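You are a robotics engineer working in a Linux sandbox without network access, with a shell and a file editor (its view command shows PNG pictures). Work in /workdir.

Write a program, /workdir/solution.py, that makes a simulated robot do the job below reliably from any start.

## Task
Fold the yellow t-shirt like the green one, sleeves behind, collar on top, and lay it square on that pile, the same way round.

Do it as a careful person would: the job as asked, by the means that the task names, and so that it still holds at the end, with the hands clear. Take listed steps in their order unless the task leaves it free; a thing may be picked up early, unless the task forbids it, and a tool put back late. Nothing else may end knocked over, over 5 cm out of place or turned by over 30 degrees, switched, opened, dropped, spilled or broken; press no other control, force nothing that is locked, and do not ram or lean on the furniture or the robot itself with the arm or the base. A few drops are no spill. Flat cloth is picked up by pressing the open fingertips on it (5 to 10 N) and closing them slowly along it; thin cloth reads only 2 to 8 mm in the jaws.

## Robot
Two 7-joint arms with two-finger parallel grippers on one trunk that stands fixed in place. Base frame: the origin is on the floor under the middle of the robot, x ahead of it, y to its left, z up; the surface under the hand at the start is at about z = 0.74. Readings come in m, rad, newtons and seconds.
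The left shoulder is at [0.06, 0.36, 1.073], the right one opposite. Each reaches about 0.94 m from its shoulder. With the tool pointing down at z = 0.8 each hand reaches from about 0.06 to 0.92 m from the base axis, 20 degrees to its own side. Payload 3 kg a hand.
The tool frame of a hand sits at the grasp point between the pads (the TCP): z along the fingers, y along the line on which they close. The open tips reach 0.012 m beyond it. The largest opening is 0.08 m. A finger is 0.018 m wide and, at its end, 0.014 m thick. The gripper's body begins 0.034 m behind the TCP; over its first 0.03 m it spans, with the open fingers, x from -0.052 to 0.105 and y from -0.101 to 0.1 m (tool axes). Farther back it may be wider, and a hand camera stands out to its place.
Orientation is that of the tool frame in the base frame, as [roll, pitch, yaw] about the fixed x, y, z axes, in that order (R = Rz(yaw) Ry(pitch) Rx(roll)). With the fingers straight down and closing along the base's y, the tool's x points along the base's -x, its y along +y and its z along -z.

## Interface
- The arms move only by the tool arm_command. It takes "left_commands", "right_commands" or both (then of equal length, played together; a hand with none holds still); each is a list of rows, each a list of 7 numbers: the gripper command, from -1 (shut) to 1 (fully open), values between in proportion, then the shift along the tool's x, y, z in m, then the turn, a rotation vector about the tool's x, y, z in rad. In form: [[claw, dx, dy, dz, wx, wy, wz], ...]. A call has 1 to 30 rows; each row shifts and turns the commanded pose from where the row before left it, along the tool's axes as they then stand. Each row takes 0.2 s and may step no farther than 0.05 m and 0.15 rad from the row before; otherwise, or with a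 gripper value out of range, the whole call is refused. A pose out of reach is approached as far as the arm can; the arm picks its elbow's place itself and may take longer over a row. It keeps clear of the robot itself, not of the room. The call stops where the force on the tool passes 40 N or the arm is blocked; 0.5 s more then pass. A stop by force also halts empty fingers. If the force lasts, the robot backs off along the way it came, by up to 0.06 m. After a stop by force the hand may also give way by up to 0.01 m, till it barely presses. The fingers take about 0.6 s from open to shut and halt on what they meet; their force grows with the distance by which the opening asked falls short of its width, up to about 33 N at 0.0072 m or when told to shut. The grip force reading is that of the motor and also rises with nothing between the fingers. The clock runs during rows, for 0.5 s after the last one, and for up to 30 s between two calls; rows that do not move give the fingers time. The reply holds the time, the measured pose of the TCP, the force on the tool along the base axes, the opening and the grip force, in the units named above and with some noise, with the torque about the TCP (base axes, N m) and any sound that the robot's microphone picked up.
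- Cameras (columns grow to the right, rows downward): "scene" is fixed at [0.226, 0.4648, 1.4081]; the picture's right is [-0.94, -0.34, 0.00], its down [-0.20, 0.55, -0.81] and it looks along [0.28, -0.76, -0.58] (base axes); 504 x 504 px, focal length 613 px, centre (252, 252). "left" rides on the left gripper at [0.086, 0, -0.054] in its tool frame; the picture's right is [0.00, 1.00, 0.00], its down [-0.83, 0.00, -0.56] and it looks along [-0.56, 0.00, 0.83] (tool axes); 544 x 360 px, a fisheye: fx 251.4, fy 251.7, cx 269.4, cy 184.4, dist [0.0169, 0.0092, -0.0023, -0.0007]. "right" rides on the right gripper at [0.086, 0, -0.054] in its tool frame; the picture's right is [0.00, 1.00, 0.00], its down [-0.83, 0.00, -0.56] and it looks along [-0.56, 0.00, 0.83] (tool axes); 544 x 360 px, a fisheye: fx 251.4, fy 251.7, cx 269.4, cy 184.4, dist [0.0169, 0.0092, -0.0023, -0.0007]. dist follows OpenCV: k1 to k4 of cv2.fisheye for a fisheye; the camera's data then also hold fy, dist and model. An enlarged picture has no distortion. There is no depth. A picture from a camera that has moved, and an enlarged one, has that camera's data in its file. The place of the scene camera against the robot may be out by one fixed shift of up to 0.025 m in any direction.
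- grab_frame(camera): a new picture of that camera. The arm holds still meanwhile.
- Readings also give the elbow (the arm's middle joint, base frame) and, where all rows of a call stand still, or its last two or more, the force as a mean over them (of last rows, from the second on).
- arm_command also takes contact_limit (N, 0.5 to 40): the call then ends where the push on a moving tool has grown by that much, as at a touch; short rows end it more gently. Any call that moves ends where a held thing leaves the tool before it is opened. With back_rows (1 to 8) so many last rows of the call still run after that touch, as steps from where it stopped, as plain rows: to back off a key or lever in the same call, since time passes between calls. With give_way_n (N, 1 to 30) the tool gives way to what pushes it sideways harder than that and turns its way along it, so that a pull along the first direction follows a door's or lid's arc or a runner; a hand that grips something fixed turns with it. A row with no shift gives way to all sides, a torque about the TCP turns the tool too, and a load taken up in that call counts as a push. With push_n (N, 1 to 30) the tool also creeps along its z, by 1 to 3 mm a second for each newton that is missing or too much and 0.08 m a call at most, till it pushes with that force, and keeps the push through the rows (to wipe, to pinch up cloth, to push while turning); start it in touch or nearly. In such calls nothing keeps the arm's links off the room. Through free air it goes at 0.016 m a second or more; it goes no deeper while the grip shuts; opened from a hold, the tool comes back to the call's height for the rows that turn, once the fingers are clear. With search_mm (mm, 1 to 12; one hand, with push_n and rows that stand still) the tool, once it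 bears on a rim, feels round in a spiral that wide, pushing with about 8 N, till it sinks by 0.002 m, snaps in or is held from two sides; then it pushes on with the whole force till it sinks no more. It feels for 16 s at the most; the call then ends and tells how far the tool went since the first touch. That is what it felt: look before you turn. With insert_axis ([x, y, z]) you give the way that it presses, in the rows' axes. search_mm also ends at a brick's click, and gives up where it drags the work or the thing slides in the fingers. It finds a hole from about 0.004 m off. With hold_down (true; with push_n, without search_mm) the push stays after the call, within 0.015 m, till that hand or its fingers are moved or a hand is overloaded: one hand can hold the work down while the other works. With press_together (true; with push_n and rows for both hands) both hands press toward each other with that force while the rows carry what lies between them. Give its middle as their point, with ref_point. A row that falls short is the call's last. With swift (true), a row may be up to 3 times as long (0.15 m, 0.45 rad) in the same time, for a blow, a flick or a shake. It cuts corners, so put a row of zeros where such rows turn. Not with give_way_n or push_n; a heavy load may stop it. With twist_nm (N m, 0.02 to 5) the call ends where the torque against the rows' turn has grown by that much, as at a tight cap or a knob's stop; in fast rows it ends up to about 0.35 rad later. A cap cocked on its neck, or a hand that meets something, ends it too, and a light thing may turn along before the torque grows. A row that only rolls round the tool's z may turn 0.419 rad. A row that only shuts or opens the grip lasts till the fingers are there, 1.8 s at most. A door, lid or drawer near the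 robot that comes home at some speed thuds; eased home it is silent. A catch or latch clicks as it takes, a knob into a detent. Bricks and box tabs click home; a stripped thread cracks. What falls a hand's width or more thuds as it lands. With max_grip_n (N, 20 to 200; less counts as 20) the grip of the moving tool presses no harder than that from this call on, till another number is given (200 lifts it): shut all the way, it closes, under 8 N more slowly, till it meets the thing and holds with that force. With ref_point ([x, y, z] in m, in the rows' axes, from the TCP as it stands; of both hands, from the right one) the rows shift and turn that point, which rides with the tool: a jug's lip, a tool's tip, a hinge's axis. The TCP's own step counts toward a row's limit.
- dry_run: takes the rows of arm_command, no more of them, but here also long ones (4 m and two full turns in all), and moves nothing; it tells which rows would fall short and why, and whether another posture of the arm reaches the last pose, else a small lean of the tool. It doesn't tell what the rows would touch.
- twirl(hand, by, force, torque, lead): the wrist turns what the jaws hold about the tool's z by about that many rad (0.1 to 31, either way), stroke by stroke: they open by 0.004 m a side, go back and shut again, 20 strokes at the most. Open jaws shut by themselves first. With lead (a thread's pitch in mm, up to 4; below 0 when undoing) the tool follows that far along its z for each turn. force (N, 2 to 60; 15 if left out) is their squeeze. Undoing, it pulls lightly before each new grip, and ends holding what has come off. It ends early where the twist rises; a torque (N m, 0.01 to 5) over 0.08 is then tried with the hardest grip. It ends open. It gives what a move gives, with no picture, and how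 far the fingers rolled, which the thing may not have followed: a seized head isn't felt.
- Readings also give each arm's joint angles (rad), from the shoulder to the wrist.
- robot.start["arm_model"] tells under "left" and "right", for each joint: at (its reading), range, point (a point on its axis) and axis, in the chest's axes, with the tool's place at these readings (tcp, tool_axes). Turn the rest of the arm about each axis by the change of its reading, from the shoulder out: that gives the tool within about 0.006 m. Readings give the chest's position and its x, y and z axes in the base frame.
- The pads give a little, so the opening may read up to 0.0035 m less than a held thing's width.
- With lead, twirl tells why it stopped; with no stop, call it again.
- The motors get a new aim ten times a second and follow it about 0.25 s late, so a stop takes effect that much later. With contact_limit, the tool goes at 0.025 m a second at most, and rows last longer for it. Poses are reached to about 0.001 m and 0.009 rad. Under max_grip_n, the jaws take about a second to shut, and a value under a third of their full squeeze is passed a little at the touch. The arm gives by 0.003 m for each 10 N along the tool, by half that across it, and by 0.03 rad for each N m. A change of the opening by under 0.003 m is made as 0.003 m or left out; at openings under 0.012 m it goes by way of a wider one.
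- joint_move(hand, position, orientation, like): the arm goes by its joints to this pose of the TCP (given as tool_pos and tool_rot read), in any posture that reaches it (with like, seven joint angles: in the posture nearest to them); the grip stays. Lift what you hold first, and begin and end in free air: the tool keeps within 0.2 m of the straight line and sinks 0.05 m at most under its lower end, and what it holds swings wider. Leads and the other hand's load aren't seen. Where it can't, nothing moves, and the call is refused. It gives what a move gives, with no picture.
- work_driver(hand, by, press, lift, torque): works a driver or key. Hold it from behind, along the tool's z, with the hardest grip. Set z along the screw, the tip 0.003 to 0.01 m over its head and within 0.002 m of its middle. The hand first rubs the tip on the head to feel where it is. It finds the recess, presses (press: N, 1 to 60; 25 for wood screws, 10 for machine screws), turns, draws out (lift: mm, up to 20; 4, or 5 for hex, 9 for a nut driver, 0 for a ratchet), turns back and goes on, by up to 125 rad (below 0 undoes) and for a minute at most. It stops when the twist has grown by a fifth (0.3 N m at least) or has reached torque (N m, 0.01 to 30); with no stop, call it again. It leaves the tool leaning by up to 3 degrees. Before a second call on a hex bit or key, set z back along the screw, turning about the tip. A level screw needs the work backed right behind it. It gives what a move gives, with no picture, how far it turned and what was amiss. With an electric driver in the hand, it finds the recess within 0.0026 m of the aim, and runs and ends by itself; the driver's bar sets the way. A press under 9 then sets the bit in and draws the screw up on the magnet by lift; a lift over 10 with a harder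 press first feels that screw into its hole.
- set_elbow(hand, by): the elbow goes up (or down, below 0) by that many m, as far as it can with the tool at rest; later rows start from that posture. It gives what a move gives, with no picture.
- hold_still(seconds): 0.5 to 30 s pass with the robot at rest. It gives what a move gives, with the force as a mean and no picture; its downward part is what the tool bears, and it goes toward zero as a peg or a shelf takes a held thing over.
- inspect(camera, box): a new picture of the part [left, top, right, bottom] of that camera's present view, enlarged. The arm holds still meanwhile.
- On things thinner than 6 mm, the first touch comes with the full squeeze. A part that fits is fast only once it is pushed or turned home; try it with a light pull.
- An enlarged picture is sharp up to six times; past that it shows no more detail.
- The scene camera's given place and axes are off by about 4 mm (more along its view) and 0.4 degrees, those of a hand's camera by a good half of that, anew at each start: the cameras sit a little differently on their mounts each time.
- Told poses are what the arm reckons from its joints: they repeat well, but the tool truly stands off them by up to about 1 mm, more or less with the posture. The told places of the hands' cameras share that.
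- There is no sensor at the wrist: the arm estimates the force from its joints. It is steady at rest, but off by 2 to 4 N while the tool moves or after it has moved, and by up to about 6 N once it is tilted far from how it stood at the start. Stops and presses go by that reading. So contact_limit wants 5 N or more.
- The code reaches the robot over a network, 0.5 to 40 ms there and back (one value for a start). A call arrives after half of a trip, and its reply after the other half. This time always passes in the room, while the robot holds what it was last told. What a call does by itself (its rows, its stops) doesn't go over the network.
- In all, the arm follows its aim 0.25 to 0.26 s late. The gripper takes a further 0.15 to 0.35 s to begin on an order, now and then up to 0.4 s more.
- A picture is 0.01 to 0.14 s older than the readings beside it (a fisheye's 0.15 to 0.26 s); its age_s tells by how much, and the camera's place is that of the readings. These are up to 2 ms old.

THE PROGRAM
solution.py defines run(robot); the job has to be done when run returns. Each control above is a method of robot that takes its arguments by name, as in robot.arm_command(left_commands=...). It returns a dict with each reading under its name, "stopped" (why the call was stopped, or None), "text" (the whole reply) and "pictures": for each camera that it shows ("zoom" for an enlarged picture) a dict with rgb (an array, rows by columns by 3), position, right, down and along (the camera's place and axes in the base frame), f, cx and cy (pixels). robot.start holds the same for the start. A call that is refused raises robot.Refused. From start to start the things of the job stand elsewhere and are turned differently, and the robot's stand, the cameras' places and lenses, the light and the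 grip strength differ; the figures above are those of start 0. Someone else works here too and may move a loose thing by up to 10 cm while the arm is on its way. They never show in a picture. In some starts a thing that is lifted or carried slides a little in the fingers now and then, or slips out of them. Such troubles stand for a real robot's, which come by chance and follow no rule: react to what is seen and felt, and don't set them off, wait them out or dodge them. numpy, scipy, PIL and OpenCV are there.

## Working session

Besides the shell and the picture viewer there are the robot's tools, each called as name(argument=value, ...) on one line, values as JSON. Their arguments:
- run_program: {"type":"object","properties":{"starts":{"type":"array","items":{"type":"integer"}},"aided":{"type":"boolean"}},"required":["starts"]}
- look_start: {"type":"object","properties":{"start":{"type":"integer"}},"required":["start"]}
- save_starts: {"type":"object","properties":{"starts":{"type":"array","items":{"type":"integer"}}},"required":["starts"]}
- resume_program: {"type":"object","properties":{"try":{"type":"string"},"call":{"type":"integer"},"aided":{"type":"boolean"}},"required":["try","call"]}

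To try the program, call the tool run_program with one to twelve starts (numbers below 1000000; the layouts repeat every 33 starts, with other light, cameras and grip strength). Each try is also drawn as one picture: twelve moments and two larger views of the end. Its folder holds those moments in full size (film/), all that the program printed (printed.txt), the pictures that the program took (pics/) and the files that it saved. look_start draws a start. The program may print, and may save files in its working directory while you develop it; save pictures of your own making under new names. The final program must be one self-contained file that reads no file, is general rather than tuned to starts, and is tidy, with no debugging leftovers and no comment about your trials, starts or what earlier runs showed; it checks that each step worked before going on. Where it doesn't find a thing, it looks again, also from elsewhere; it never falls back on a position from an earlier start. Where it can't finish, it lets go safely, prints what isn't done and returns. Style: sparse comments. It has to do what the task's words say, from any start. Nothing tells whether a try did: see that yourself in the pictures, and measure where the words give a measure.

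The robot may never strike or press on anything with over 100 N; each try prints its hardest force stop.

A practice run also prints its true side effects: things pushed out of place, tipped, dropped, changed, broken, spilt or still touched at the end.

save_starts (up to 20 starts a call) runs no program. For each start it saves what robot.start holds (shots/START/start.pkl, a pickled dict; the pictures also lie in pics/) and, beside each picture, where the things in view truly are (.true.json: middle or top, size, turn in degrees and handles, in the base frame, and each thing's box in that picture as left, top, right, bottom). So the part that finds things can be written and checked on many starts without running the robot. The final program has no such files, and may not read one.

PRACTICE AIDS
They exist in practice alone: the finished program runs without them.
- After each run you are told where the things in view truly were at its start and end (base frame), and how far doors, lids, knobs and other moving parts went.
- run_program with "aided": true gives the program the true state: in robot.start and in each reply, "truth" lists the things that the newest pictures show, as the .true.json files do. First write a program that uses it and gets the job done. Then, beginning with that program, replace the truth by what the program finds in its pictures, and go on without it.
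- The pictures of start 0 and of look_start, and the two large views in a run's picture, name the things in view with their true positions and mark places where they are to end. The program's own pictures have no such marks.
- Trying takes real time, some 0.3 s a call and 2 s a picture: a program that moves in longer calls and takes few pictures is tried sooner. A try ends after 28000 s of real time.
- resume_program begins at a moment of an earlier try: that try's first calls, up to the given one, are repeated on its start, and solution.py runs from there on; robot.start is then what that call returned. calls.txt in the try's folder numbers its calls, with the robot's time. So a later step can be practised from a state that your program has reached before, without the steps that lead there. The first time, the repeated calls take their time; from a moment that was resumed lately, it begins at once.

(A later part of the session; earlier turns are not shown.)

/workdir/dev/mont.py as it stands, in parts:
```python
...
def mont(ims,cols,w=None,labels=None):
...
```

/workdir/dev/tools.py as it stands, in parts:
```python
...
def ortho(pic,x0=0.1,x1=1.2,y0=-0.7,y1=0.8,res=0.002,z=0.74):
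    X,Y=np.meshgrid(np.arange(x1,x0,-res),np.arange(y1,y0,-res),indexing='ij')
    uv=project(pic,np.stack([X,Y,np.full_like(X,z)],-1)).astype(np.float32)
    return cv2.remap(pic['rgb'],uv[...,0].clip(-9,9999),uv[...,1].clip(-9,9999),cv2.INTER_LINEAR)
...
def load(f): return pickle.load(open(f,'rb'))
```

```bash
cd /workdir; ls; ls dev; cat dev/base.py
```

```text
dev
pics
runs
shots
solution.py
start0
base.py
e1.py
e2.py
e3.py
e4.py
fake.py
m1.png
m2.png
mont.py
tools.py
import time, pickle, os
import cv2
import numpy as np
from scipy import ndimage
from scipy.spatial.transform import Rotation as Rot

HANDS = ("left", "right")
SIDE = {"left": 1, "right": -1}
TABLE = 0.74
TIP = 0.012
DOWN = np.diag([-1.0, 1.0, -1.0])
UP = np.array([0.0, 0.0, 1.0])
STRETCH = 0.70
LOG = []


def note(*a):
    with open("log.txt", "a") as f:
        print(*a, file=f)


class Trouble(Exception):
    pass


def unit(v):
    v = np.asarray(v, float)
    return v / (np.linalg.norm(v) + 1e-12)


def norm(v):
    return np.linalg.norm(v, axis=-1)


def perp(v):
    return np.array([-v[1], v[0]])


def heading(v):
    return np.arctan2(v[1], v[0])


def turn(axis, angle):
    return Rot.from_rotvec(unit(axis) * angle).as_matrix()


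def down(yaw=0.0, tilt=0.0):
    """Fingers down; yaw 0 has the camera on the robot's side; tilt > 0 raises the camera."""
    return turn(UP, yaw) @ DOWN @ turn([0, 1, 0], tilt)


def shoulder(h):
    return np.array([0.06, 0.36 * SIDE[h], 1.073])


def wrist(h, p, R):
    z = R[:, 2]
    flange = np.asarray(p) - 0.207 * z
    fore = unit(flange - shoulder(h)) - 0.35 * UP
    return flange - 0.088 * unit(fore - z * (fore @ z))


def span(h, p, R):
    return norm(wrist(h, p, R) - shoulder(h))


def lean(h, p, R):
    """R, with the fingers leant away from the shoulder as far as the reach requires."""
    axis = np.cross(p - shoulder(h), UP)
    lo, hi = 0.0, 0.9 + np.clip(1.3 * (p[2] - 0.85), 0, 0.6)
    if span(h, p, R) < STRETCH:
        return R
    for _ in range(8):
        mid = (lo + hi) / 2
        lo, hi = (lo, mid) if span(h, p, turn(axis, mid) @ R) < STRETCH else (mid, hi)
    return turn(axis, hi) @ R


def project(pic, pts):
    d = np.asarray(pts, float) - pic["position"]
    x, y, z = d @ pic["right"], d @ pic["down"], d @ pic["along"]
    if pic.get("model") == "fisheye":
        r = np.hypot(x, y) + 1e-12
        t = np.arctan2(r, z)
        k, q = pic["dist"], t * t
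        s = t * (1 + q * (k[0] + q * (k[1] + q * (k[2] + q * k[3])))) / r
        s = np.where(t < 1.05, s, 1e6)
    else:
        s = np.where(z > 1e-3, 1 / np.maximum(z, 1e-3), 1e6)
    return np.stack([pic["cx"] + pic["f"] * x * s, pic["cy"] + pic.get("fy", pic["f"]) * y * s], -1)


def rays(pic, uv):
    uv = np.asarray(uv, float)
    x = (uv[..., 0] - pic["cx"]) / pic["f"]
    y = (uv[..., 1] - pic["cy"]) / pic.get("fy", pic["f"])
    z = np.ones_like(x)
    if pic.get("model") == "fisheye":
        r = np.hypot(x, y) + 1e-12
        t, k = r.copy(), pic["dist"]
        for _ in range(6):
            t = r / (1 + k[0] * t**2 + k[1] * t**4 + k[2] * t**6 + k[3] * t**8)
        x, y, z = x / r * np.sin(t), y / r * np.sin(t), np.cos(t)
    d = x[..., None] * pic["right"] + y[..., None] * pic["down"] + z[..., None] * pic["along"]
    return d / np.linalg.norm(d, axis=-1, keepdims=True)


def claw_of(width):
    return width / 0.04 - 1


class Rig:
    def __init__(self, robot):
        self.robot = robot
        self.now = robot.start
        self.claw = {h: (claw_of(self.width(h)) if self.width(h) > 0.02 else -1.0) for h in HANDS}
        self.claw = {h: min(c, 1.0) for h, c in self.claw.items()}
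        self.aim = {h: self.rot(h) for h in HANDS}
        self.n = 0
        self.t0 = time.time()

    def pos(self, h):
        return np.array(self.now[h + "_tool_pos"], float)

    def rot(self, h):
        return Rot.from_euler("xyz", self.now[h + "_tool_rot"]).as_matrix()

    def width(self, h):
        return self.now[h + "_width"]

    def call(self, name, **kw):
        self.now = getattr(self.robot, name)(**kw)
        return self.now

    def log(self, tag=""):
        r = self.now
        s = f"{tag} t={r['clock']:.1f}/{time.time()-self.t0:.0f}"
        for h in HANDS:
            s += f" | {h[0]} {np.round(self.pos(h),3)} F{r[h+'_force']} w{r[h+'_width']}"
        note(s, "el", np.round(r["right_elbow"][1], 2))
        for t in r.get("truth", []) or []:
            if "yellow" in t["name"]:
                note("    truth", t.get("own_corners"), "neck", t.get("neck"), "open", t.get("lies_open"))

    def plan(self, legs, speed, spin):
        """legs: list of {hand: (position, rotation, claw)}; None keeps a value."""
        hands = [h for h in HANDS if any(h in leg for leg in legs)]
        at = {h: (self.pos(h), self.aim[h], self.claw[h]) for h in hands}
        path = [{h: (self.pos(h), self.rot(h), self.claw[h]) for h in hands}]
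        for leg in legs:
            goal, n = {}, leg.get("rows", 1)
            for h in hands:
                g = tuple(leg.get(h, ())) + (None,) * 3
                goal[h] = tuple(a if b is None else (np.asarray(b, float) if i < 2 else b) for i, (a, b) in enumerate(zip(at[h], g)))
                n = max(n, norm(goal[h][0] - at[h][0]) / (0.2 * leg.get("speed", speed)), Rot.from_matrix(at[h][1].T @ goal[h][1]).magnitude() / (0.2 * spin))
            n = int(np.ceil(n))
            for s in np.arange(1, n + 1) / n:
                row = {}
                for h in hands:
                    (p, R, _), (q, S, c) = at[h], goal[h]
                    p = p + s * (q - p)
                    row[h] = p, lean(h, p, R @ Rot.from_rotvec(s * Rot.from_matrix(R.T @ S).as_rotvec()).as_matrix()), c
                last = path[-1]
                w = {h: Rot.from_matrix(last[h][1].T @ row[h][1]).as_rotvec() for h in hands}
                m = int(max(norm(v) for v in w.values()) / (0.22 * spin)) + 1
                for k in np.arange(1, m + 1) / m:
                    path.append({h: (last[h][0] + k * (row[h][0] - last[h][0]), last[h][1] @ Rot.from_rotvec(k * w[h]).as_matrix(), row[h][2]) for h in hands})
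            at = goal
        return path, at

    @staticmethod
    def rows(path):
        return {h + "_commands": [[float(b[h][2]), *map(float, a[h][1].T @ (b[h][0] - a[h][0])), *map(float, Rot.from_matrix(a[h][1].T @ b[h][1]).as_rotvec())]
                                  for a, b in zip(path, path[1:])] for h in path[0]}

    def route(self, *legs, speed=0.24, spin=1.3, slack=0.012, **kw):
        path, end = self.plan(legs, speed, spin)
        for i in range(0, len(path) - 1, 30):
            part = [{h: (self.pos(h), self.rot(h), None) for h in end}] + path[i + 1:i + 31]
            rows = self.rows(part)
            d = self.robot.dry_run(**rows)
            if "short" in d["text"] or not LOG:
                LOG.append(1)
                note("   dry", {k: v for k, v in d.items() if not k.startswith(("left_", "right_", "chest", "truth", "pictures"))})
            if "other arm" in d["text"]:
                raise Trouble("the arms would meet")
            swift = any(norm(r[1:4]) > 0.0495 or norm(r[4:]) > 0.149 for v in rows.values() for r in v)
            r = self.call("arm_command", **rows, swift=bool(swift), **kw)
            miss = max(norm(self.pos(h) - part[-1][h][0]) for h in end)
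            for h in end:
                self.claw[h] = part[-1][h][2]
            if r["stopped"] or miss > slack:
                note("   !! miss", round(miss, 3), [l for l in r["text"].split("\n") if not l.startswith(("left_", "right_", "chest", "clock")) and "joints allow" not in l])
                for h in end:
                    self.aim[h] = self.rot(h)
                self.log("trouble")
                raise Trouble(r["stopped"] or "out of reach")
        for h in end:
            self.aim[h] = end[h][1]

    def keep(self, pic, tag, r):
        self.n += 1
        d = dict(pic)
        d["truth"] = r.get("truth")
        d["state"] = {k: v for k, v in self.now.items() if k not in ("pictures", "text", "truth", "arm_model", "scene", "left", "right")}
        pickle.dump(d, open(f"v{self.n:03d}_{tag}.pkl", "wb"))
        return pic

    def shot(self, cam, tag=""):
        r = self.robot.grab_frame(camera=cam)
        return self.keep(r["pictures"][cam], tag + "_" + cam[0], r)

    def zoom(self, cam, box, tag=""):
        r = self.robot.inspect(camera=cam, box=[int(b) for b in box])
        return self.keep(r["pictures"]["zoom"], tag + "_" + cam[0] + "z", r)


RES = 0.002
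X0, X1, Y0, Y1 = 0.1, 1.2, -0.7, 0.8
GRID = np.stack(np.meshgrid(np.arange(X1, X0, -RES), np.arange(Y1, Y0, -RES), indexing="ij"), -1)


def to_px(p):
    p = np.asarray(p, float)
    return np.stack([(Y1 - p[..., 1]) / RES, (X1 - p[..., 0]) / RES], -1)


def to_xy(uv):
    uv = np.asarray(uv, float)
    return np.stack([X1 - uv[..., 1] * RES, Y1 - uv[..., 0] * RES], -1)


def top_view(pic, z=TABLE):
    coarse = GRID[::5, ::5]
    uv = project(pic, np.dstack([GRID, np.full(GRID.shape[:2], z)])).clip(-9, 9999).astype(np.float32)
    return cv2.remap(pic["rgb"], uv[..., 0], uv[..., 1], cv2.INTER_LINEAR)


def chroma(rgb):
    f = np.log(cv2.GaussianBlur(rgb.astype(np.float32), (0, 0), 0.8) + 2)
    return f[..., 1] - f[..., 0], f[..., 2] - (f[..., 0] + f[..., 1]) / 2, f[..., 1]


def biggest(m):
    n, lab, st, _ = cv2.connectedComponentsWithStats(m.astype(np.uint8))
    return lab == 1 + np.argmax(st[1:, 4]) if n > 1 else lab > 0


def opened(m, k):
    return cv2.morphologyEx(m.astype(np.uint8), cv2.MORPH_OPEN, np.ones((k, k), np.uint8)) > 0


def wood_colour(gr, bl, lum):
    like = (gr > -0.4) & (gr < 0) & (bl > -0.62) & (bl < -0.15) & (lum > 3.5)
    return np.median(gr[like]), np.median(bl[like])


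def yellow_mask(rgb):
    gr, bl, lum = chroma(rgb)
    g0, b0 = wood_colour(gr, bl, lum)
    m = (bl < b0 - 0.36) & (gr > g0 - 0.27) & (gr < g0 + 0.1)
    return biggest(opened(m, 3))


def outline(m):
    c = max(cv2.findContours(m.astype(np.uint8), cv2.RETR_EXTERNAL, cv2.CHAIN_APPROX_NONE)[0], key=len)
    return to_xy(c[:, 0])


def pinch_pose(h, p, across, prefer=None):
    """Tool rotation that closes along `across` at p, tilted about that line if the reach requires."""
    azimuth = heading(p[:2] - shoulder(h)[:2])
    prefer = -SIDE[h] * np.pi / 2 if prefer is None else prefer
    best = None
    for k in range(-3, 3):
        yaw = heading(across) + np.pi / 2 + k * np.pi
        if not -3.7 < SIDE[h] * (yaw - azimuth) < 1.7:
            continue
        for tilt in (0, 0.12, -0.12, 0.24, -0.24, 0.36, 0.48, 0.6):
            R = down(yaw, tilt)
            cost = abs(yaw - prefer) + 2 * abs(tilt)
            if span(h, p, R) < STRETCH - 0.003 and (best is None or cost < best[0]):
                best = cost, R, yaw, tilt


def pinch(g, spots, opening=0.05, force=6.0, tag="pinch", top=TABLE + 0.008):
    """spots: {hand: (xy, rotation)}"""
    c = claw_of(opening)
    g.route({h: ([*p, top + 0.07], R, c) for h, (p, R) in spots.items()}, {h: ([*p, top + TIP],) for h, (p, R) in spots.items()} | {"rows": 3}, slack=0.03)
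    g.log(tag + " near")
    rows = [[c, 0, 0, 0, 0, 0, 0]] * 2 + [[float(k), 0, 0, 0, 0, 0, 0] for k in np.linspace(c, -1, 4)[1:]]
    r = g.call("arm_command", **{h + "_commands": rows for h in spots}, push_n=force)
    for h in spots:
        g.claw[h] = -1.0
    g.log(tag + " shut")
    note("    ", [l for l in r["text"].split("\n") if not l.startswith(("left_", "right_", "chest", "clock")) and "joints allow" not in l])


def classes(rgb):
    gr, bl, lum = chroma(rgb)
    g0, b0 = wood_colour(gr, bl, lum)
    yellow = (bl < b0 - 0.36) & (gr > g0 - 0.27) & (gr < g0 + 0.1)
    wood = (np.abs(bl - b0) < 0.25) & (np.abs(gr - g0) < 0.12) & (lum > 2.5)
    green = (gr > g0 + 0.4) & (bl < 0.25)
    return yellow, wood, green


def cloth_mask(pics, z=TABLE + 0.006):
    seen = [classes(top_view(p, z)) for p in pics]
    m = np.any([s[0] for s in seen], 0) & ~np.any([opened(s[1], 2) for s in seen], 0)
    return ndimage.binary_fill_holes(biggest(opened(m, 3)))


def look(g, hands, tag, fine=True):
    pics = [g.shot(h, tag) for h in hands]
    m = cloth_mask(pics)
    if fine:
        P = outline(m)
        near = []
        for h, pic in zip(hands, pics):
            uv = project(pic, np.c_[P, np.full(len(P), TABLE)]).clip(0, [544, 360])
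            near.append(g.zoom(h, np.clip([*(uv.min(0) - 14), *(uv.max(0) + 14)], 0, [544, 360, 544, 360]), tag))
        m = cloth_mask(near)
    return m


def survey_site(pics):
    """Near edge of the table, wall, and the free span in y between pile and other things."""
    seen = [classes(top_view(p)) for p in pics]
    yellow, wood, green = (np.any([s[i] for s in seen], 0) for i in range(3))
    shirt = biggest(opened(yellow, 3))
    pile = biggest(opened(green, 5))
    x, y = GRID[:, 0, 0], GRID[0, :, 1]
    bare = opened(seen[0][1] | shirt, 3)
    share = bare[:, (y > -0.15) & (y < 0.35)].mean(1)
    edge = x[biggest((share > 0.6)[:, None])[:, 0]].min()
    bl = chroma(top_view(pics[0]))[1]
    wood &= np.abs(bl - np.median(bl[seen[0][1]])) < 0.15
    share = (wood | pile)[(x > edge + 0.02) & (x < edge + 0.5)].mean(0)
    wall = y[biggest(((share > 0.4) | (y > GRID[pile][:, 1].mean()))[:, None])[:, 0]].min()
    other = opened(~seen[0][1] & ~ndimage.binary_dilation(shirt, iterations=12), 4)
    other &= (GRID[..., 0] > edge + 0.03) & (GRID[..., 0] < min(edge + 0.55, 0.9)) & (GRID[..., 1] > 0.15)
    things = GRID[other]
    return {k: round(float(v), 3) for k, v in dict(edge=edge, wall=wall, low=GRID[pile][:, 1].max() + 0.015, high=things[:, 1].min(), clear=things[things[:, 1] < 0.65][:, 0].min()).items()}
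```

```bash
cd /workdir; cat dev/e4.py; cat dev/tools.py; cat dev/mont.py; cat dev/fake.py
```

```text
def natural(h):
    return down(-SIDE[h] * np.pi / 2)


def tip_spot(P, tip, h, inset=0.018):
    u = unit(tip - P[norm(P - tip) < 0.045].mean(0))
    p = tip - inset * u
    return p, pinch_pose(h, np.r_[p, TABLE + 0.016], perp(u))


def yellow_truth(g):
    return [t for t in g.now["truth"] if "yellow" in t["name"]][0]


def release(g, hands, rise=0.08):
    g.route({h: (None, None, claw_of(0.03)) for h in hands})
    g.route({h: (g.pos(h) + rise * UP,) for h in hands})


def string_out(g, S, spot, length):
    X = S["X"]
    g.route({"left": ([*spot[0], 0.88], spot[1], claw_of(0.05))}, speed=0.45, spin=2)
    pinch(g, {"left": spot[:2]}, top=spot[2])
    if g.width("left") < 0.001:
        raise Trouble("missed")
    y0 = S["low"] + 0.06
    y1 = min(y0 + 0.55, S["high"] - 0.06 if X + 0.11 > S["clear"] else 0.5)
    p = g.pos("left")
    g.route({"left": (p + 0.12 * UP,), "right": ([0.33, -0.30, 1.15], down(0.6))}, {"left": ([X, y0 + 0.1, TABLE + length + 0.05], natural("left")), "speed": 0.35},
            {"left": ([X, y0, TABLE + length + 0.02],)}, {"left": ([X, y1 - 0.04, 0.80],), "speed": 0.3},
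            {"left": ([X, y1, 0.775],), "right": ([X - 0.03, y1 - 0.42, 1.13], natural("right")), "speed": 0.4}, spin=2)
    g.log("laid")
    m = look(g, ["right"], "laid")
    P = GRID[m]
    hand = g.pos("left")[:2]
    d = norm(P - hand) * (P[:, 1] < hand[1])
    note("length", d.max())
    return P, P[np.argmax(d)], d.max()


def spread(g, S, gap, length, yc, way, end):
    def both(x, z):
        return {h: ([x, yc + SIDE[h] * gap / 2, z], natural(h)) for h in HANDS}
    x0 = end - way * (length + 0.03)
    top = TABLE + length + 0.05
    mid = (g.pos("left") + g.pos("right")) / 2
    g.route({h: (g.pos(h) + 0.1 * UP,) for h in HANDS}, both(mid[0], top), both(mid[0], top - 0.06) | {"speed": 0.4}, both(mid[0], top) | {"speed": 0.4}, both(x0, top), speed=0.3)
    g.log("hung")
    g.route(both(x0, top - 0.05), both(end - way * 0.04, 0.79), both(end, 0.765))
    g.log("spread")
    release(g, HANDS)
    xc = end - way * length / 2
    g.route({h: ([min(xc, 0.6), yc + SIDE[h] * 0.17, 1.17], natural(h), 1.0) for h in HANDS}, speed=0.45)
    g.log("free")
    return look(g, HANDS, "flat")


def body(g):
    g.route({"left": ([0.38, 0.12, 1.25], down()), "right": ([0.38, -0.28, 1.2], down())}, speed=0.45)
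    pics = [g.shot(h, "site") for h in HANDS]
    S = survey_site(pics)
    S["X"] = max(S["edge"] + 0.16, 0.48)
    note(S)
    P = GRID[cloth_mask(pics, 0.76)]
    c = P.mean(0)
    g.route({"left": ([c[0] - 0.03, c[1] + 0.1, 1.08], natural("left")), "right": ([0.33, -0.30, 1.15], down(0.6))}, speed=0.45, spin=2)
    P = GRID[cloth_mask([g.shot("left", "heap")], 0.76)]
    c = P.mean(0)
    var = int(round(g.robot.start["left_tool_pos"][0] * 1e4)) % 2
    d = [[1, -0.1], [0.2, 1]][var]
    note("var", var)
    spot = tip_spot(P, P[np.argmax(P @ d)], "left", 0.022) + (0.757,)
    for k in range(4):
        P, tip, length = string_out(g, S, spot, 0.42 if k == 0 else 0.49)
        if length > 0.43:
            break
        spot = tip_spot(P, tip, "left") + (0.748,)
        release(g, ["left"])
        g.route({"left": (g.pos("left") + 0.04 * UP,), "right": ([0.33, -0.30, 1.15], down(0.6))}, speed=0.45, spin=2)
    else:
        raise Trouble("never long")
    spot = tip_spot(P, tip, "right")
    g.route({"right": ([*spot[0], 0.88], spot[1], claw_of(0.05))}, speed=0.45, spin=2)
    pinch(g, {"right": spot})
    gap = norm(g.pos("left") - g.pos("right"))
    note("gap", gap)
    yc = (S["low"] + S["high"]) / 2
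    m = spread(g, S, gap + 0.005, 0.30, yc, 1, min(max(S["edge"] + 0.38, 0.72), 0.8))
    C = outline(m)
    neck = np.array(yellow_truth(g)["neck"][:2])
    i = np.argmin(norm(C - neck))
    spots = []
    for s in (1, -1):
        j = i
        while norm(C[j % len(C)] - neck) < 0.12:
            j += s
        t = unit(C[(j + 8) % len(C)] - C[(j - 8) % len(C)])
        n = perp(t)
        u, v = to_px(C[j % len(C)] + 0.01 * n).round().astype(int)
        n = n if m[v, u] else -n
        spots.append((C[j % len(C)] + 0.01 * n, n))
    spots.sort(key=lambda s: -s[0][1])
    across = perp(unit(spots[0][0] - spots[1][0]))
    note("shoulders", spots)
    spots = {h: (p, pinch_pose(h, np.r_[p, 0.756], across)) for h, (p, n) in zip(HANDS, spots)}
    g.route({h: ([*s[0], 0.88], s[1], claw_of(0.045)) for h, s in spots.items()}, speed=0.45, spin=2)
    pinch(g, spots, 0.045)
    way = 1 if S["edge"] < 0.34 and var else -1
    note("way", way)
    spread(g, S, 0.235, 0.40, yc, way, 0.76 if way > 0 else max(S["edge"] + 0.06, 0.38))


def run(robot):
    g = Rig(robot)
    try:
        body(g)
        print("done")
    except Trouble as e:
        print("trouble", e)
import sys; sys.path.insert(0,'/workdir/dev')
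from base import *
from mont import mont
import glob
def ortho(pic,x0=0.1,x1=1.2,y0=-0.7,y1=0.8,res=0.002,z=0.74):
    X,Y=np.meshgrid(np.arange(x1,x0,-res),np.arange(y1,y0,-res),indexing='ij')
    uv=project(pic,np.stack([X,Y,np.full_like(X,z)],-1)).astype(np.float32)
    return cv2.remap(pic['rgb'],uv[...,0].clip(-9,9999),uv[...,1].clip(-9,9999),cv2.INTER_LINEAR)
def grid(im,x1=1.2,y1=0.8,res=0.002):
    im=im.copy()
    for x in np.arange(0,1.3,0.1):
        r=int(round((x1-x)/res)); cv2.line(im,(0,r),(im.shape[1],r),(255,255,255) if abs(x-0.5)>0.01 else (255,0,0),1)
    for y in np.arange(-0.8,0.9,0.1):
        c=int(round((y1-y)/res)); cv2.line(im,(c,0),(c,im.shape[0]),(255,255,255) if abs(y)>0.01 else (255,0,0),1)
    return im
def save(f,im): cv2.imwrite(f,im[...,::-1])
def load(f): return pickle.load(open(f,'rb'))
import cv2,sys,numpy as np
def mont(ims,cols,w=None,labels=None):
    if w is None: w=ims[0].shape[1]
    h=int(ims[0].shape[0]*w/ims[0].shape[1])
    out=[]
    for i,im in enumerate(ims):
        im=cv2.resize(im,(w,h),interpolation=cv2.INTER_AREA)
        if labels: cv2.putText(im,str(labels[i]),(4,16),0,0.5,(0,0,255),2)
        out.append(im)
    while len(out)%cols: out.append(np.zeros_like(out[0]))
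    return np.vstack([np.hstack(out[i:i+cols]) for i in range(0,len(out),cols)])
if __name__=='__main__':
    o,cols,w=sys.argv[1],int(sys.argv[2]),int(sys.argv[3])
    fs=sys.argv[4:]
    cv2.imwrite(o,mont([cv2.imread(f) for f in fs],cols,w,[f[-24:] for f in fs]))
"""Kinematic stand-in for the robot: catches plain coding errors before a real run."""
import sys,pickle,numpy as np,runpy,os,glob
from scipy.spatial.transform import Rotation as Rot
class Fake:
    class Refused(Exception): pass
    def __init__(s,start,pics=None):
        s.start=pickle.load(open(f'/workdir/shots/{start}/start.pkl','rb'))
        import json
        s.start['truth']=json.load(open(f'/workdir/shots/{start}/pics/000_scene.true.json'))['things']
        s.st=dict(s.start); s.pics=pics; s.k=0
    def arm_command(s,swift=False,**kw):
        st=dict(s.st)
        for h in ('left','right'):
            rows=kw.get(h+'_commands')
            if not rows: continue
            assert 1<=len(rows)<=30
            p=np.array(st[h+'_tool_pos']);R=Rot.from_euler('xyz',st[h+'_tool_rot']).as_matrix()
            for r in rows:
                k=3 if swift else 1
                assert abs(r[0])<=1 and np.linalg.norm(r[1:4])<=0.05*k and np.linalg.norm(r[4:])<=0.15*k,r
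                p=p+R@r[1:4];R=R@Rot.from_rotvec(r[4:]).as_matrix()
            st[h+'_tool_pos']=p.tolist();st[h+'_tool_rot']=Rot.from_matrix(R).as_euler('xyz').tolist();st[h+'_width']=max(0.004,(r[0]+1)*0.04)
        st['clock']+=0.5+0.2*max(len(kw.get(h+'_commands',[])) for h in ('left','right'))
        s.st=st; return st
    def dry_run(s,**kw): return {'text':'ok'}
    def _pic(s,name):
        p=pickle.load(open(s.pics[min(s.k,len(s.pics)-1)],'rb')); s.k+=1
        return dict(s.st,pictures={name:p})
    def grab_frame(s,camera): return s._pic(camera)
    def inspect(s,camera,box): return s._pic('zoom')
    def hold_still(s,seconds): return s.st
if __name__=='__main__':
    os.makedirs('/tmp/f',exist_ok=True); os.chdir('/tmp/f'); os.system('rm -f /tmp/f/*')
    runpy.run_path('/workdir/solution.py')['run'](Fake(int(sys.argv[1]),['/workdir/'+f for f in sys.argv[2:]]))
    os.system('grep -v truth log.txt | cut -c1-150')
```

```bash
cd /workdir; ls runs; ls runs/006_start2; cat > /tmp/m.py <<'E'
from dev.tools import *
import sys
S=[2,3,4,5,6,9,10,13,16,25,28]
ims=[];lab=[]
for s in S:
    fs=sorted(glob.glob(f'runs/006_start{s}/v*_flat_*z.pkl'))
    for f in fs[1::2]:
        p=load(f); im=ortho(p,0.2,0.9,-0.3,0.45,0.002)
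        ims.append(im[...,::-1].copy()); lab.append(f'{s} {f.split("/")[-1][:4]}')
cv2.imwrite('dev/m1.png',mont(ims,5,375,lab))
E
PYTHONPATH=. python3 /tmp/m.py
```

```text
003_start4
004_start25
004_start4
004_start6
004_start9
005_start11
005_start16
005_start25
005_start28
005_start4
005_start5
005_start6
005_start9
006_start10
006_start11
006_start13
006_start16
006_start2
006_start25
006_start28
006_start3
006_start4
006_start5
006_start6
006_start9
calls.txt
film
film.png
log.txt
pics
printed.txt
solution.py
v001_site_l.pkl
v002_site_r.pkl
v003_heap_l.pkl
v004_laid_r.pkl
v005_laid_rz.pkl
v006_laid_r.pkl
v007_laid_rz.pkl
v008_flat_l.pkl
v009_flat_r.pkl
v010_flat_lz.pkl
v011_flat_rz.pkl
v012_flat_l.pkl
v013_flat_r.pkl
v014_flat_lz.pkl
v015_flat_rz.pklTraceback (most recent call last):
  File "/tmp/m.py", line 1, in <module>
    from dev.tools import *
  File "/workdir/dev/tools.py", line 2, in <module>
    from base import *
  File "/workdir/dev/base.py", line 2, in <module>
    import cv2
ModuleNotFoundError: No module named 'cv2'
```

View /workdir/dev/m1.png

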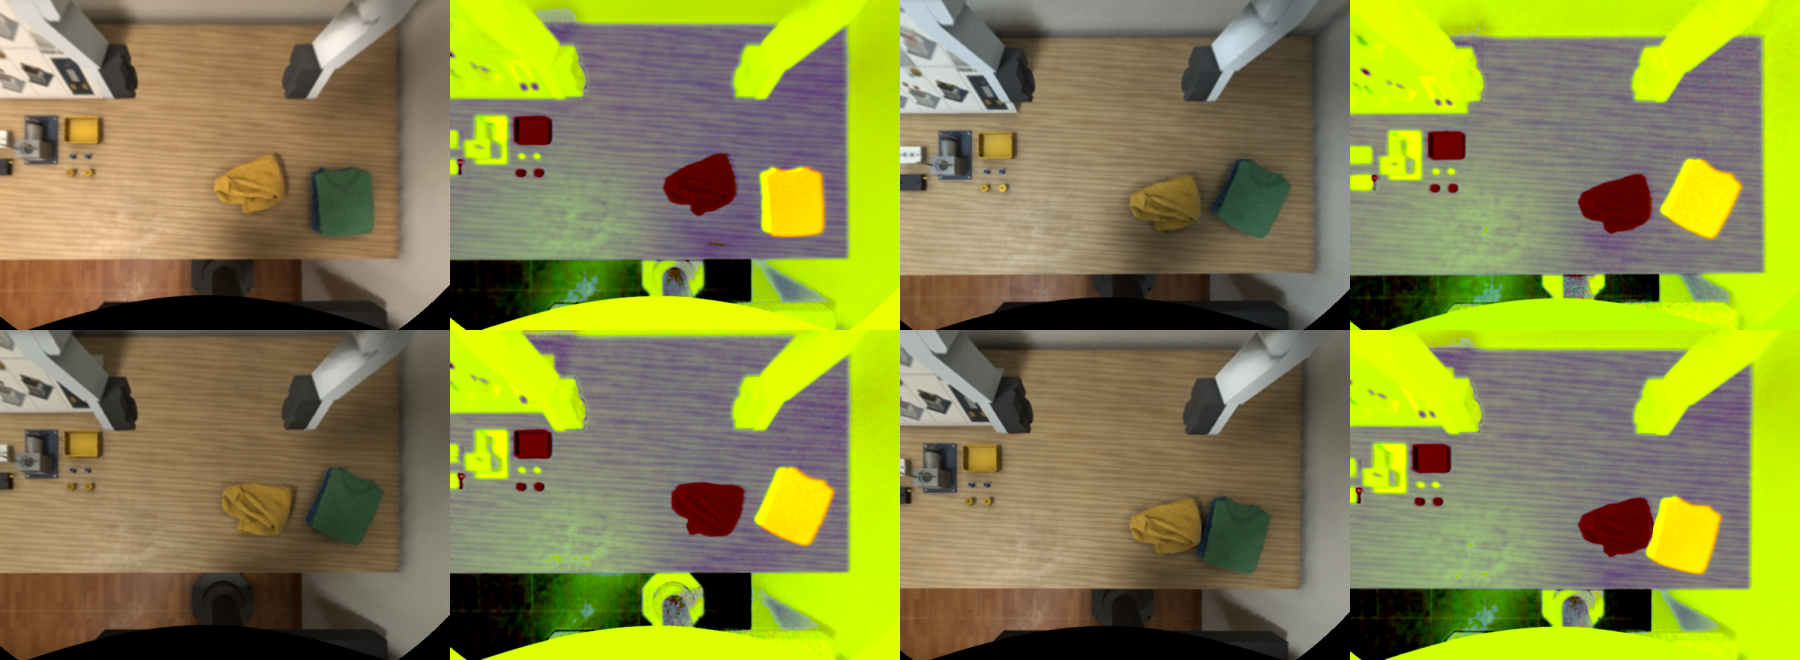

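```bash
cd /workdir; echo $PYTHONPATH; python3 - < /tmp/m.py
```

```text
(no output)
```

View /workdir/dev/m1.png

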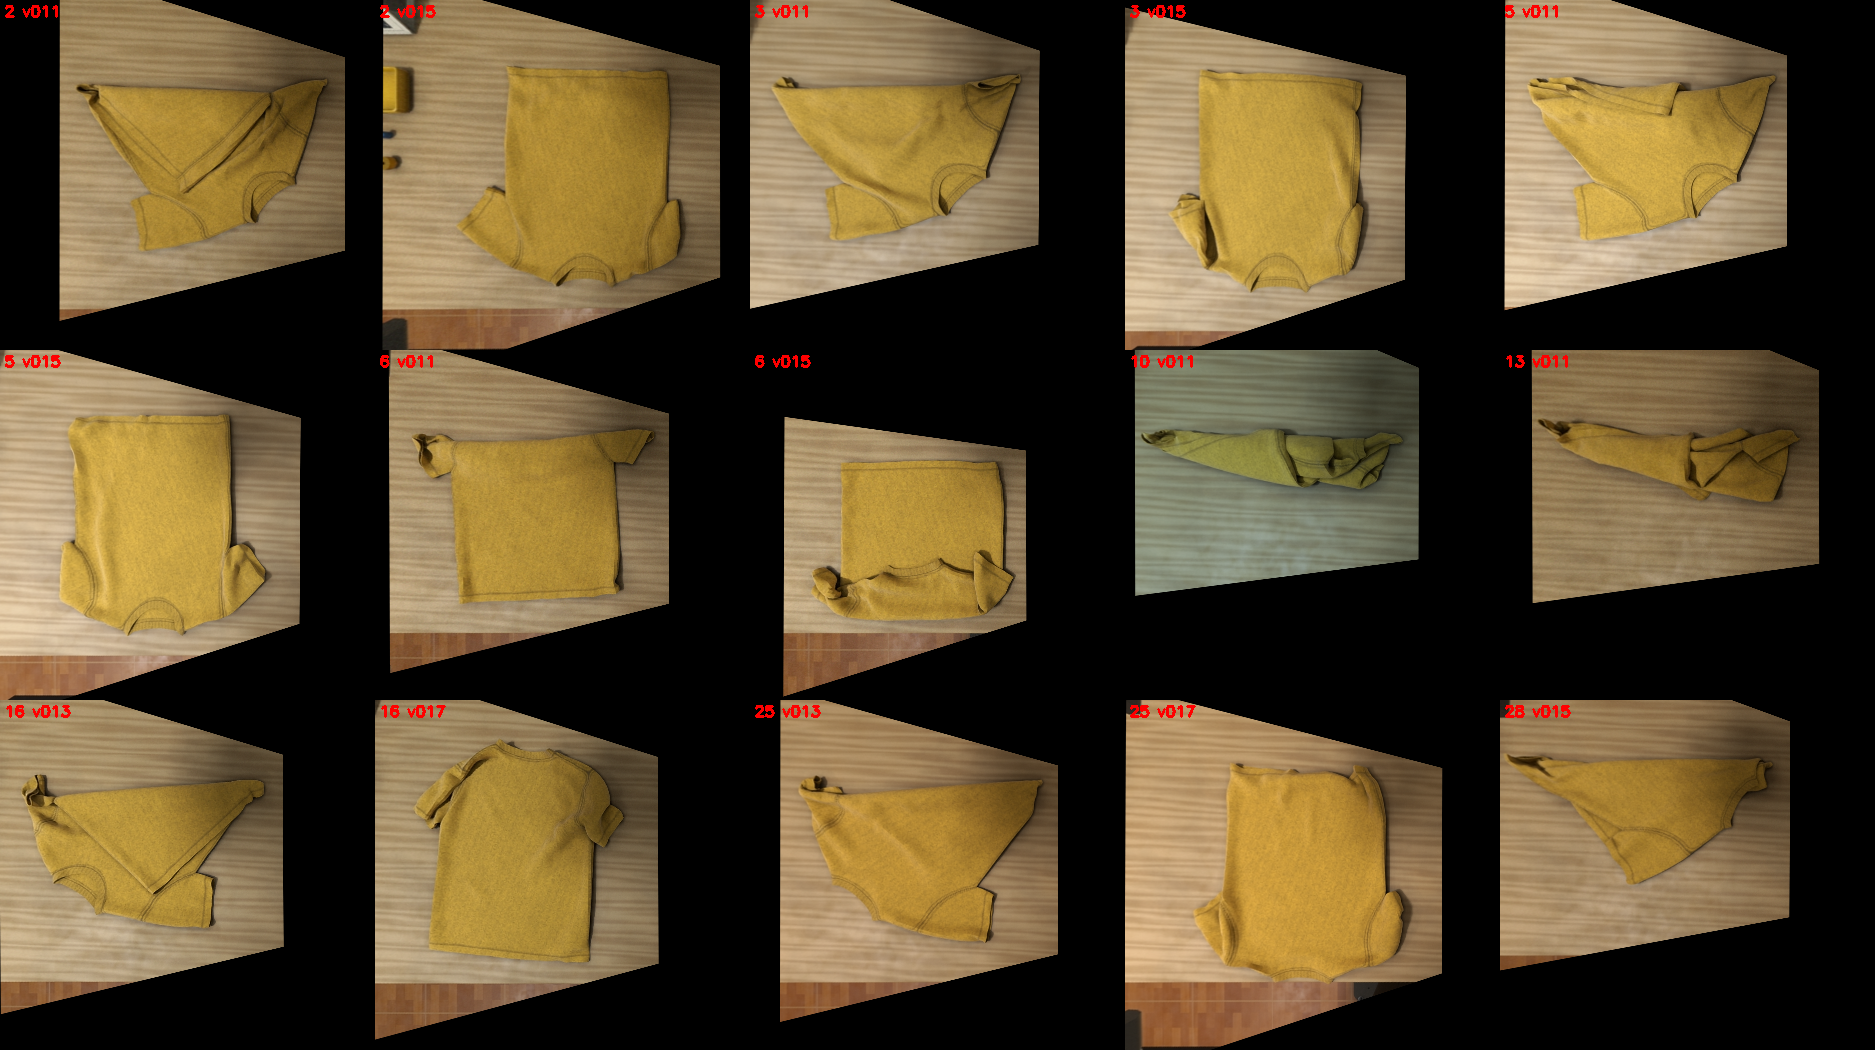

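```bash
cd /workdir; python3 - <<'E'
from dev.tools import *
ims=[]
for f in ['runs/006_start2/v011_flat_rz.pkl','runs/006_start25/v013_flat_rz.pkl','runs/006_start2/v015_flat_rz.pkl','runs/006_start16/v017_flat_rz.pkl']:
    p=load(f); im=ortho(p,0.28,0.82,-0.22,0.38,0.0007,z=0.744)
    for x in np.arange(0.3,0.82,0.05):
        r=int((0.82-x)/0.0007); cv2.line(im,(0,r),(12,r),(255,0,0),1); cv2.putText(im,f'{x:.2f}',(14,r+4),0,0.4,(255,0,0),1)
    for y in np.arange(-0.2,0.38,0.05):
        c=int((0.38-y)/0.0007); cv2.line(im,(c,0),(c,12),(255,0,0),1); cv2.putText(im,f'{y:.2f}',(c-14,24),0,0.4,(255,0,0),1)
    ims.append(im[...,::-1].copy())
    print(p['rgb'].shape,p['f'],p['position'],[ (t.get('own_corners'),t.get('neck'),t.get('lies_open')) for t in p['truth'] if 'yellow' in t['name']])
cv2.imwrite('dev/m1.png',mont(ims,2))
print(p['truth'])
E
```

```text
(544, 544, 3) 553.0 [ 0.571  -0.2271  1.2253] [([[0.546, 0.087, 0.748], [0.705, 0.243, 0.772], [0.405, 0.147, 0.745], [0.725, -0.202, 0.749]], [0.505, -0.093, 0.742], 0.67)]
(544, 544, 3) 582.4 [ 0.569  -0.1681  1.2261] [([[0.548, 0.053, 0.742], [0.721, -0.114, 0.744], [0.428, -0.014, 0.746], [0.736, 0.306, 0.741]], [0.509, 0.232, 0.742], 0.66)]
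(544, 544, 3) 505.2 [ 0.5792 -0.2264  1.226 ] [([[0.755, -0.135, 0.742], [0.765, 0.172, 0.751], [0.446, 0.261, 0.744], [0.428, -0.124, 0.741]], [0.349, 0.025, 0.742], 0.92)]
(544, 544, 3) 523.4 [ 0.5576 -0.1101  1.2252] [([[0.384, 0.019, 0.744], [0.409, 0.325, 0.742], [0.673, 0.334, 0.759], [0.683, -0.041, 0.741]], [0.807, 0.139, 0.743], 0.88)]
[{'name': 'yellow t-shirt', 'centre': [0.618, 0.161, 0.745], 'corners': [[0.384, 0.019, 0.744], [0.75, -0.008, 0.749], [0.762, 0.298, 0.75], [0.41, 0.335, 0.745]], 'top_z': 0.777, 'own_corners': [[0.384, 0.019, 0.744], [0.409, 0.325, 0.742], [0.673, 0.334, 0.759], [0.683, -0.041, 0.741]], 'lies_open': 0.88, 'neck': [0.807, 0.139, 0.743]}]
```

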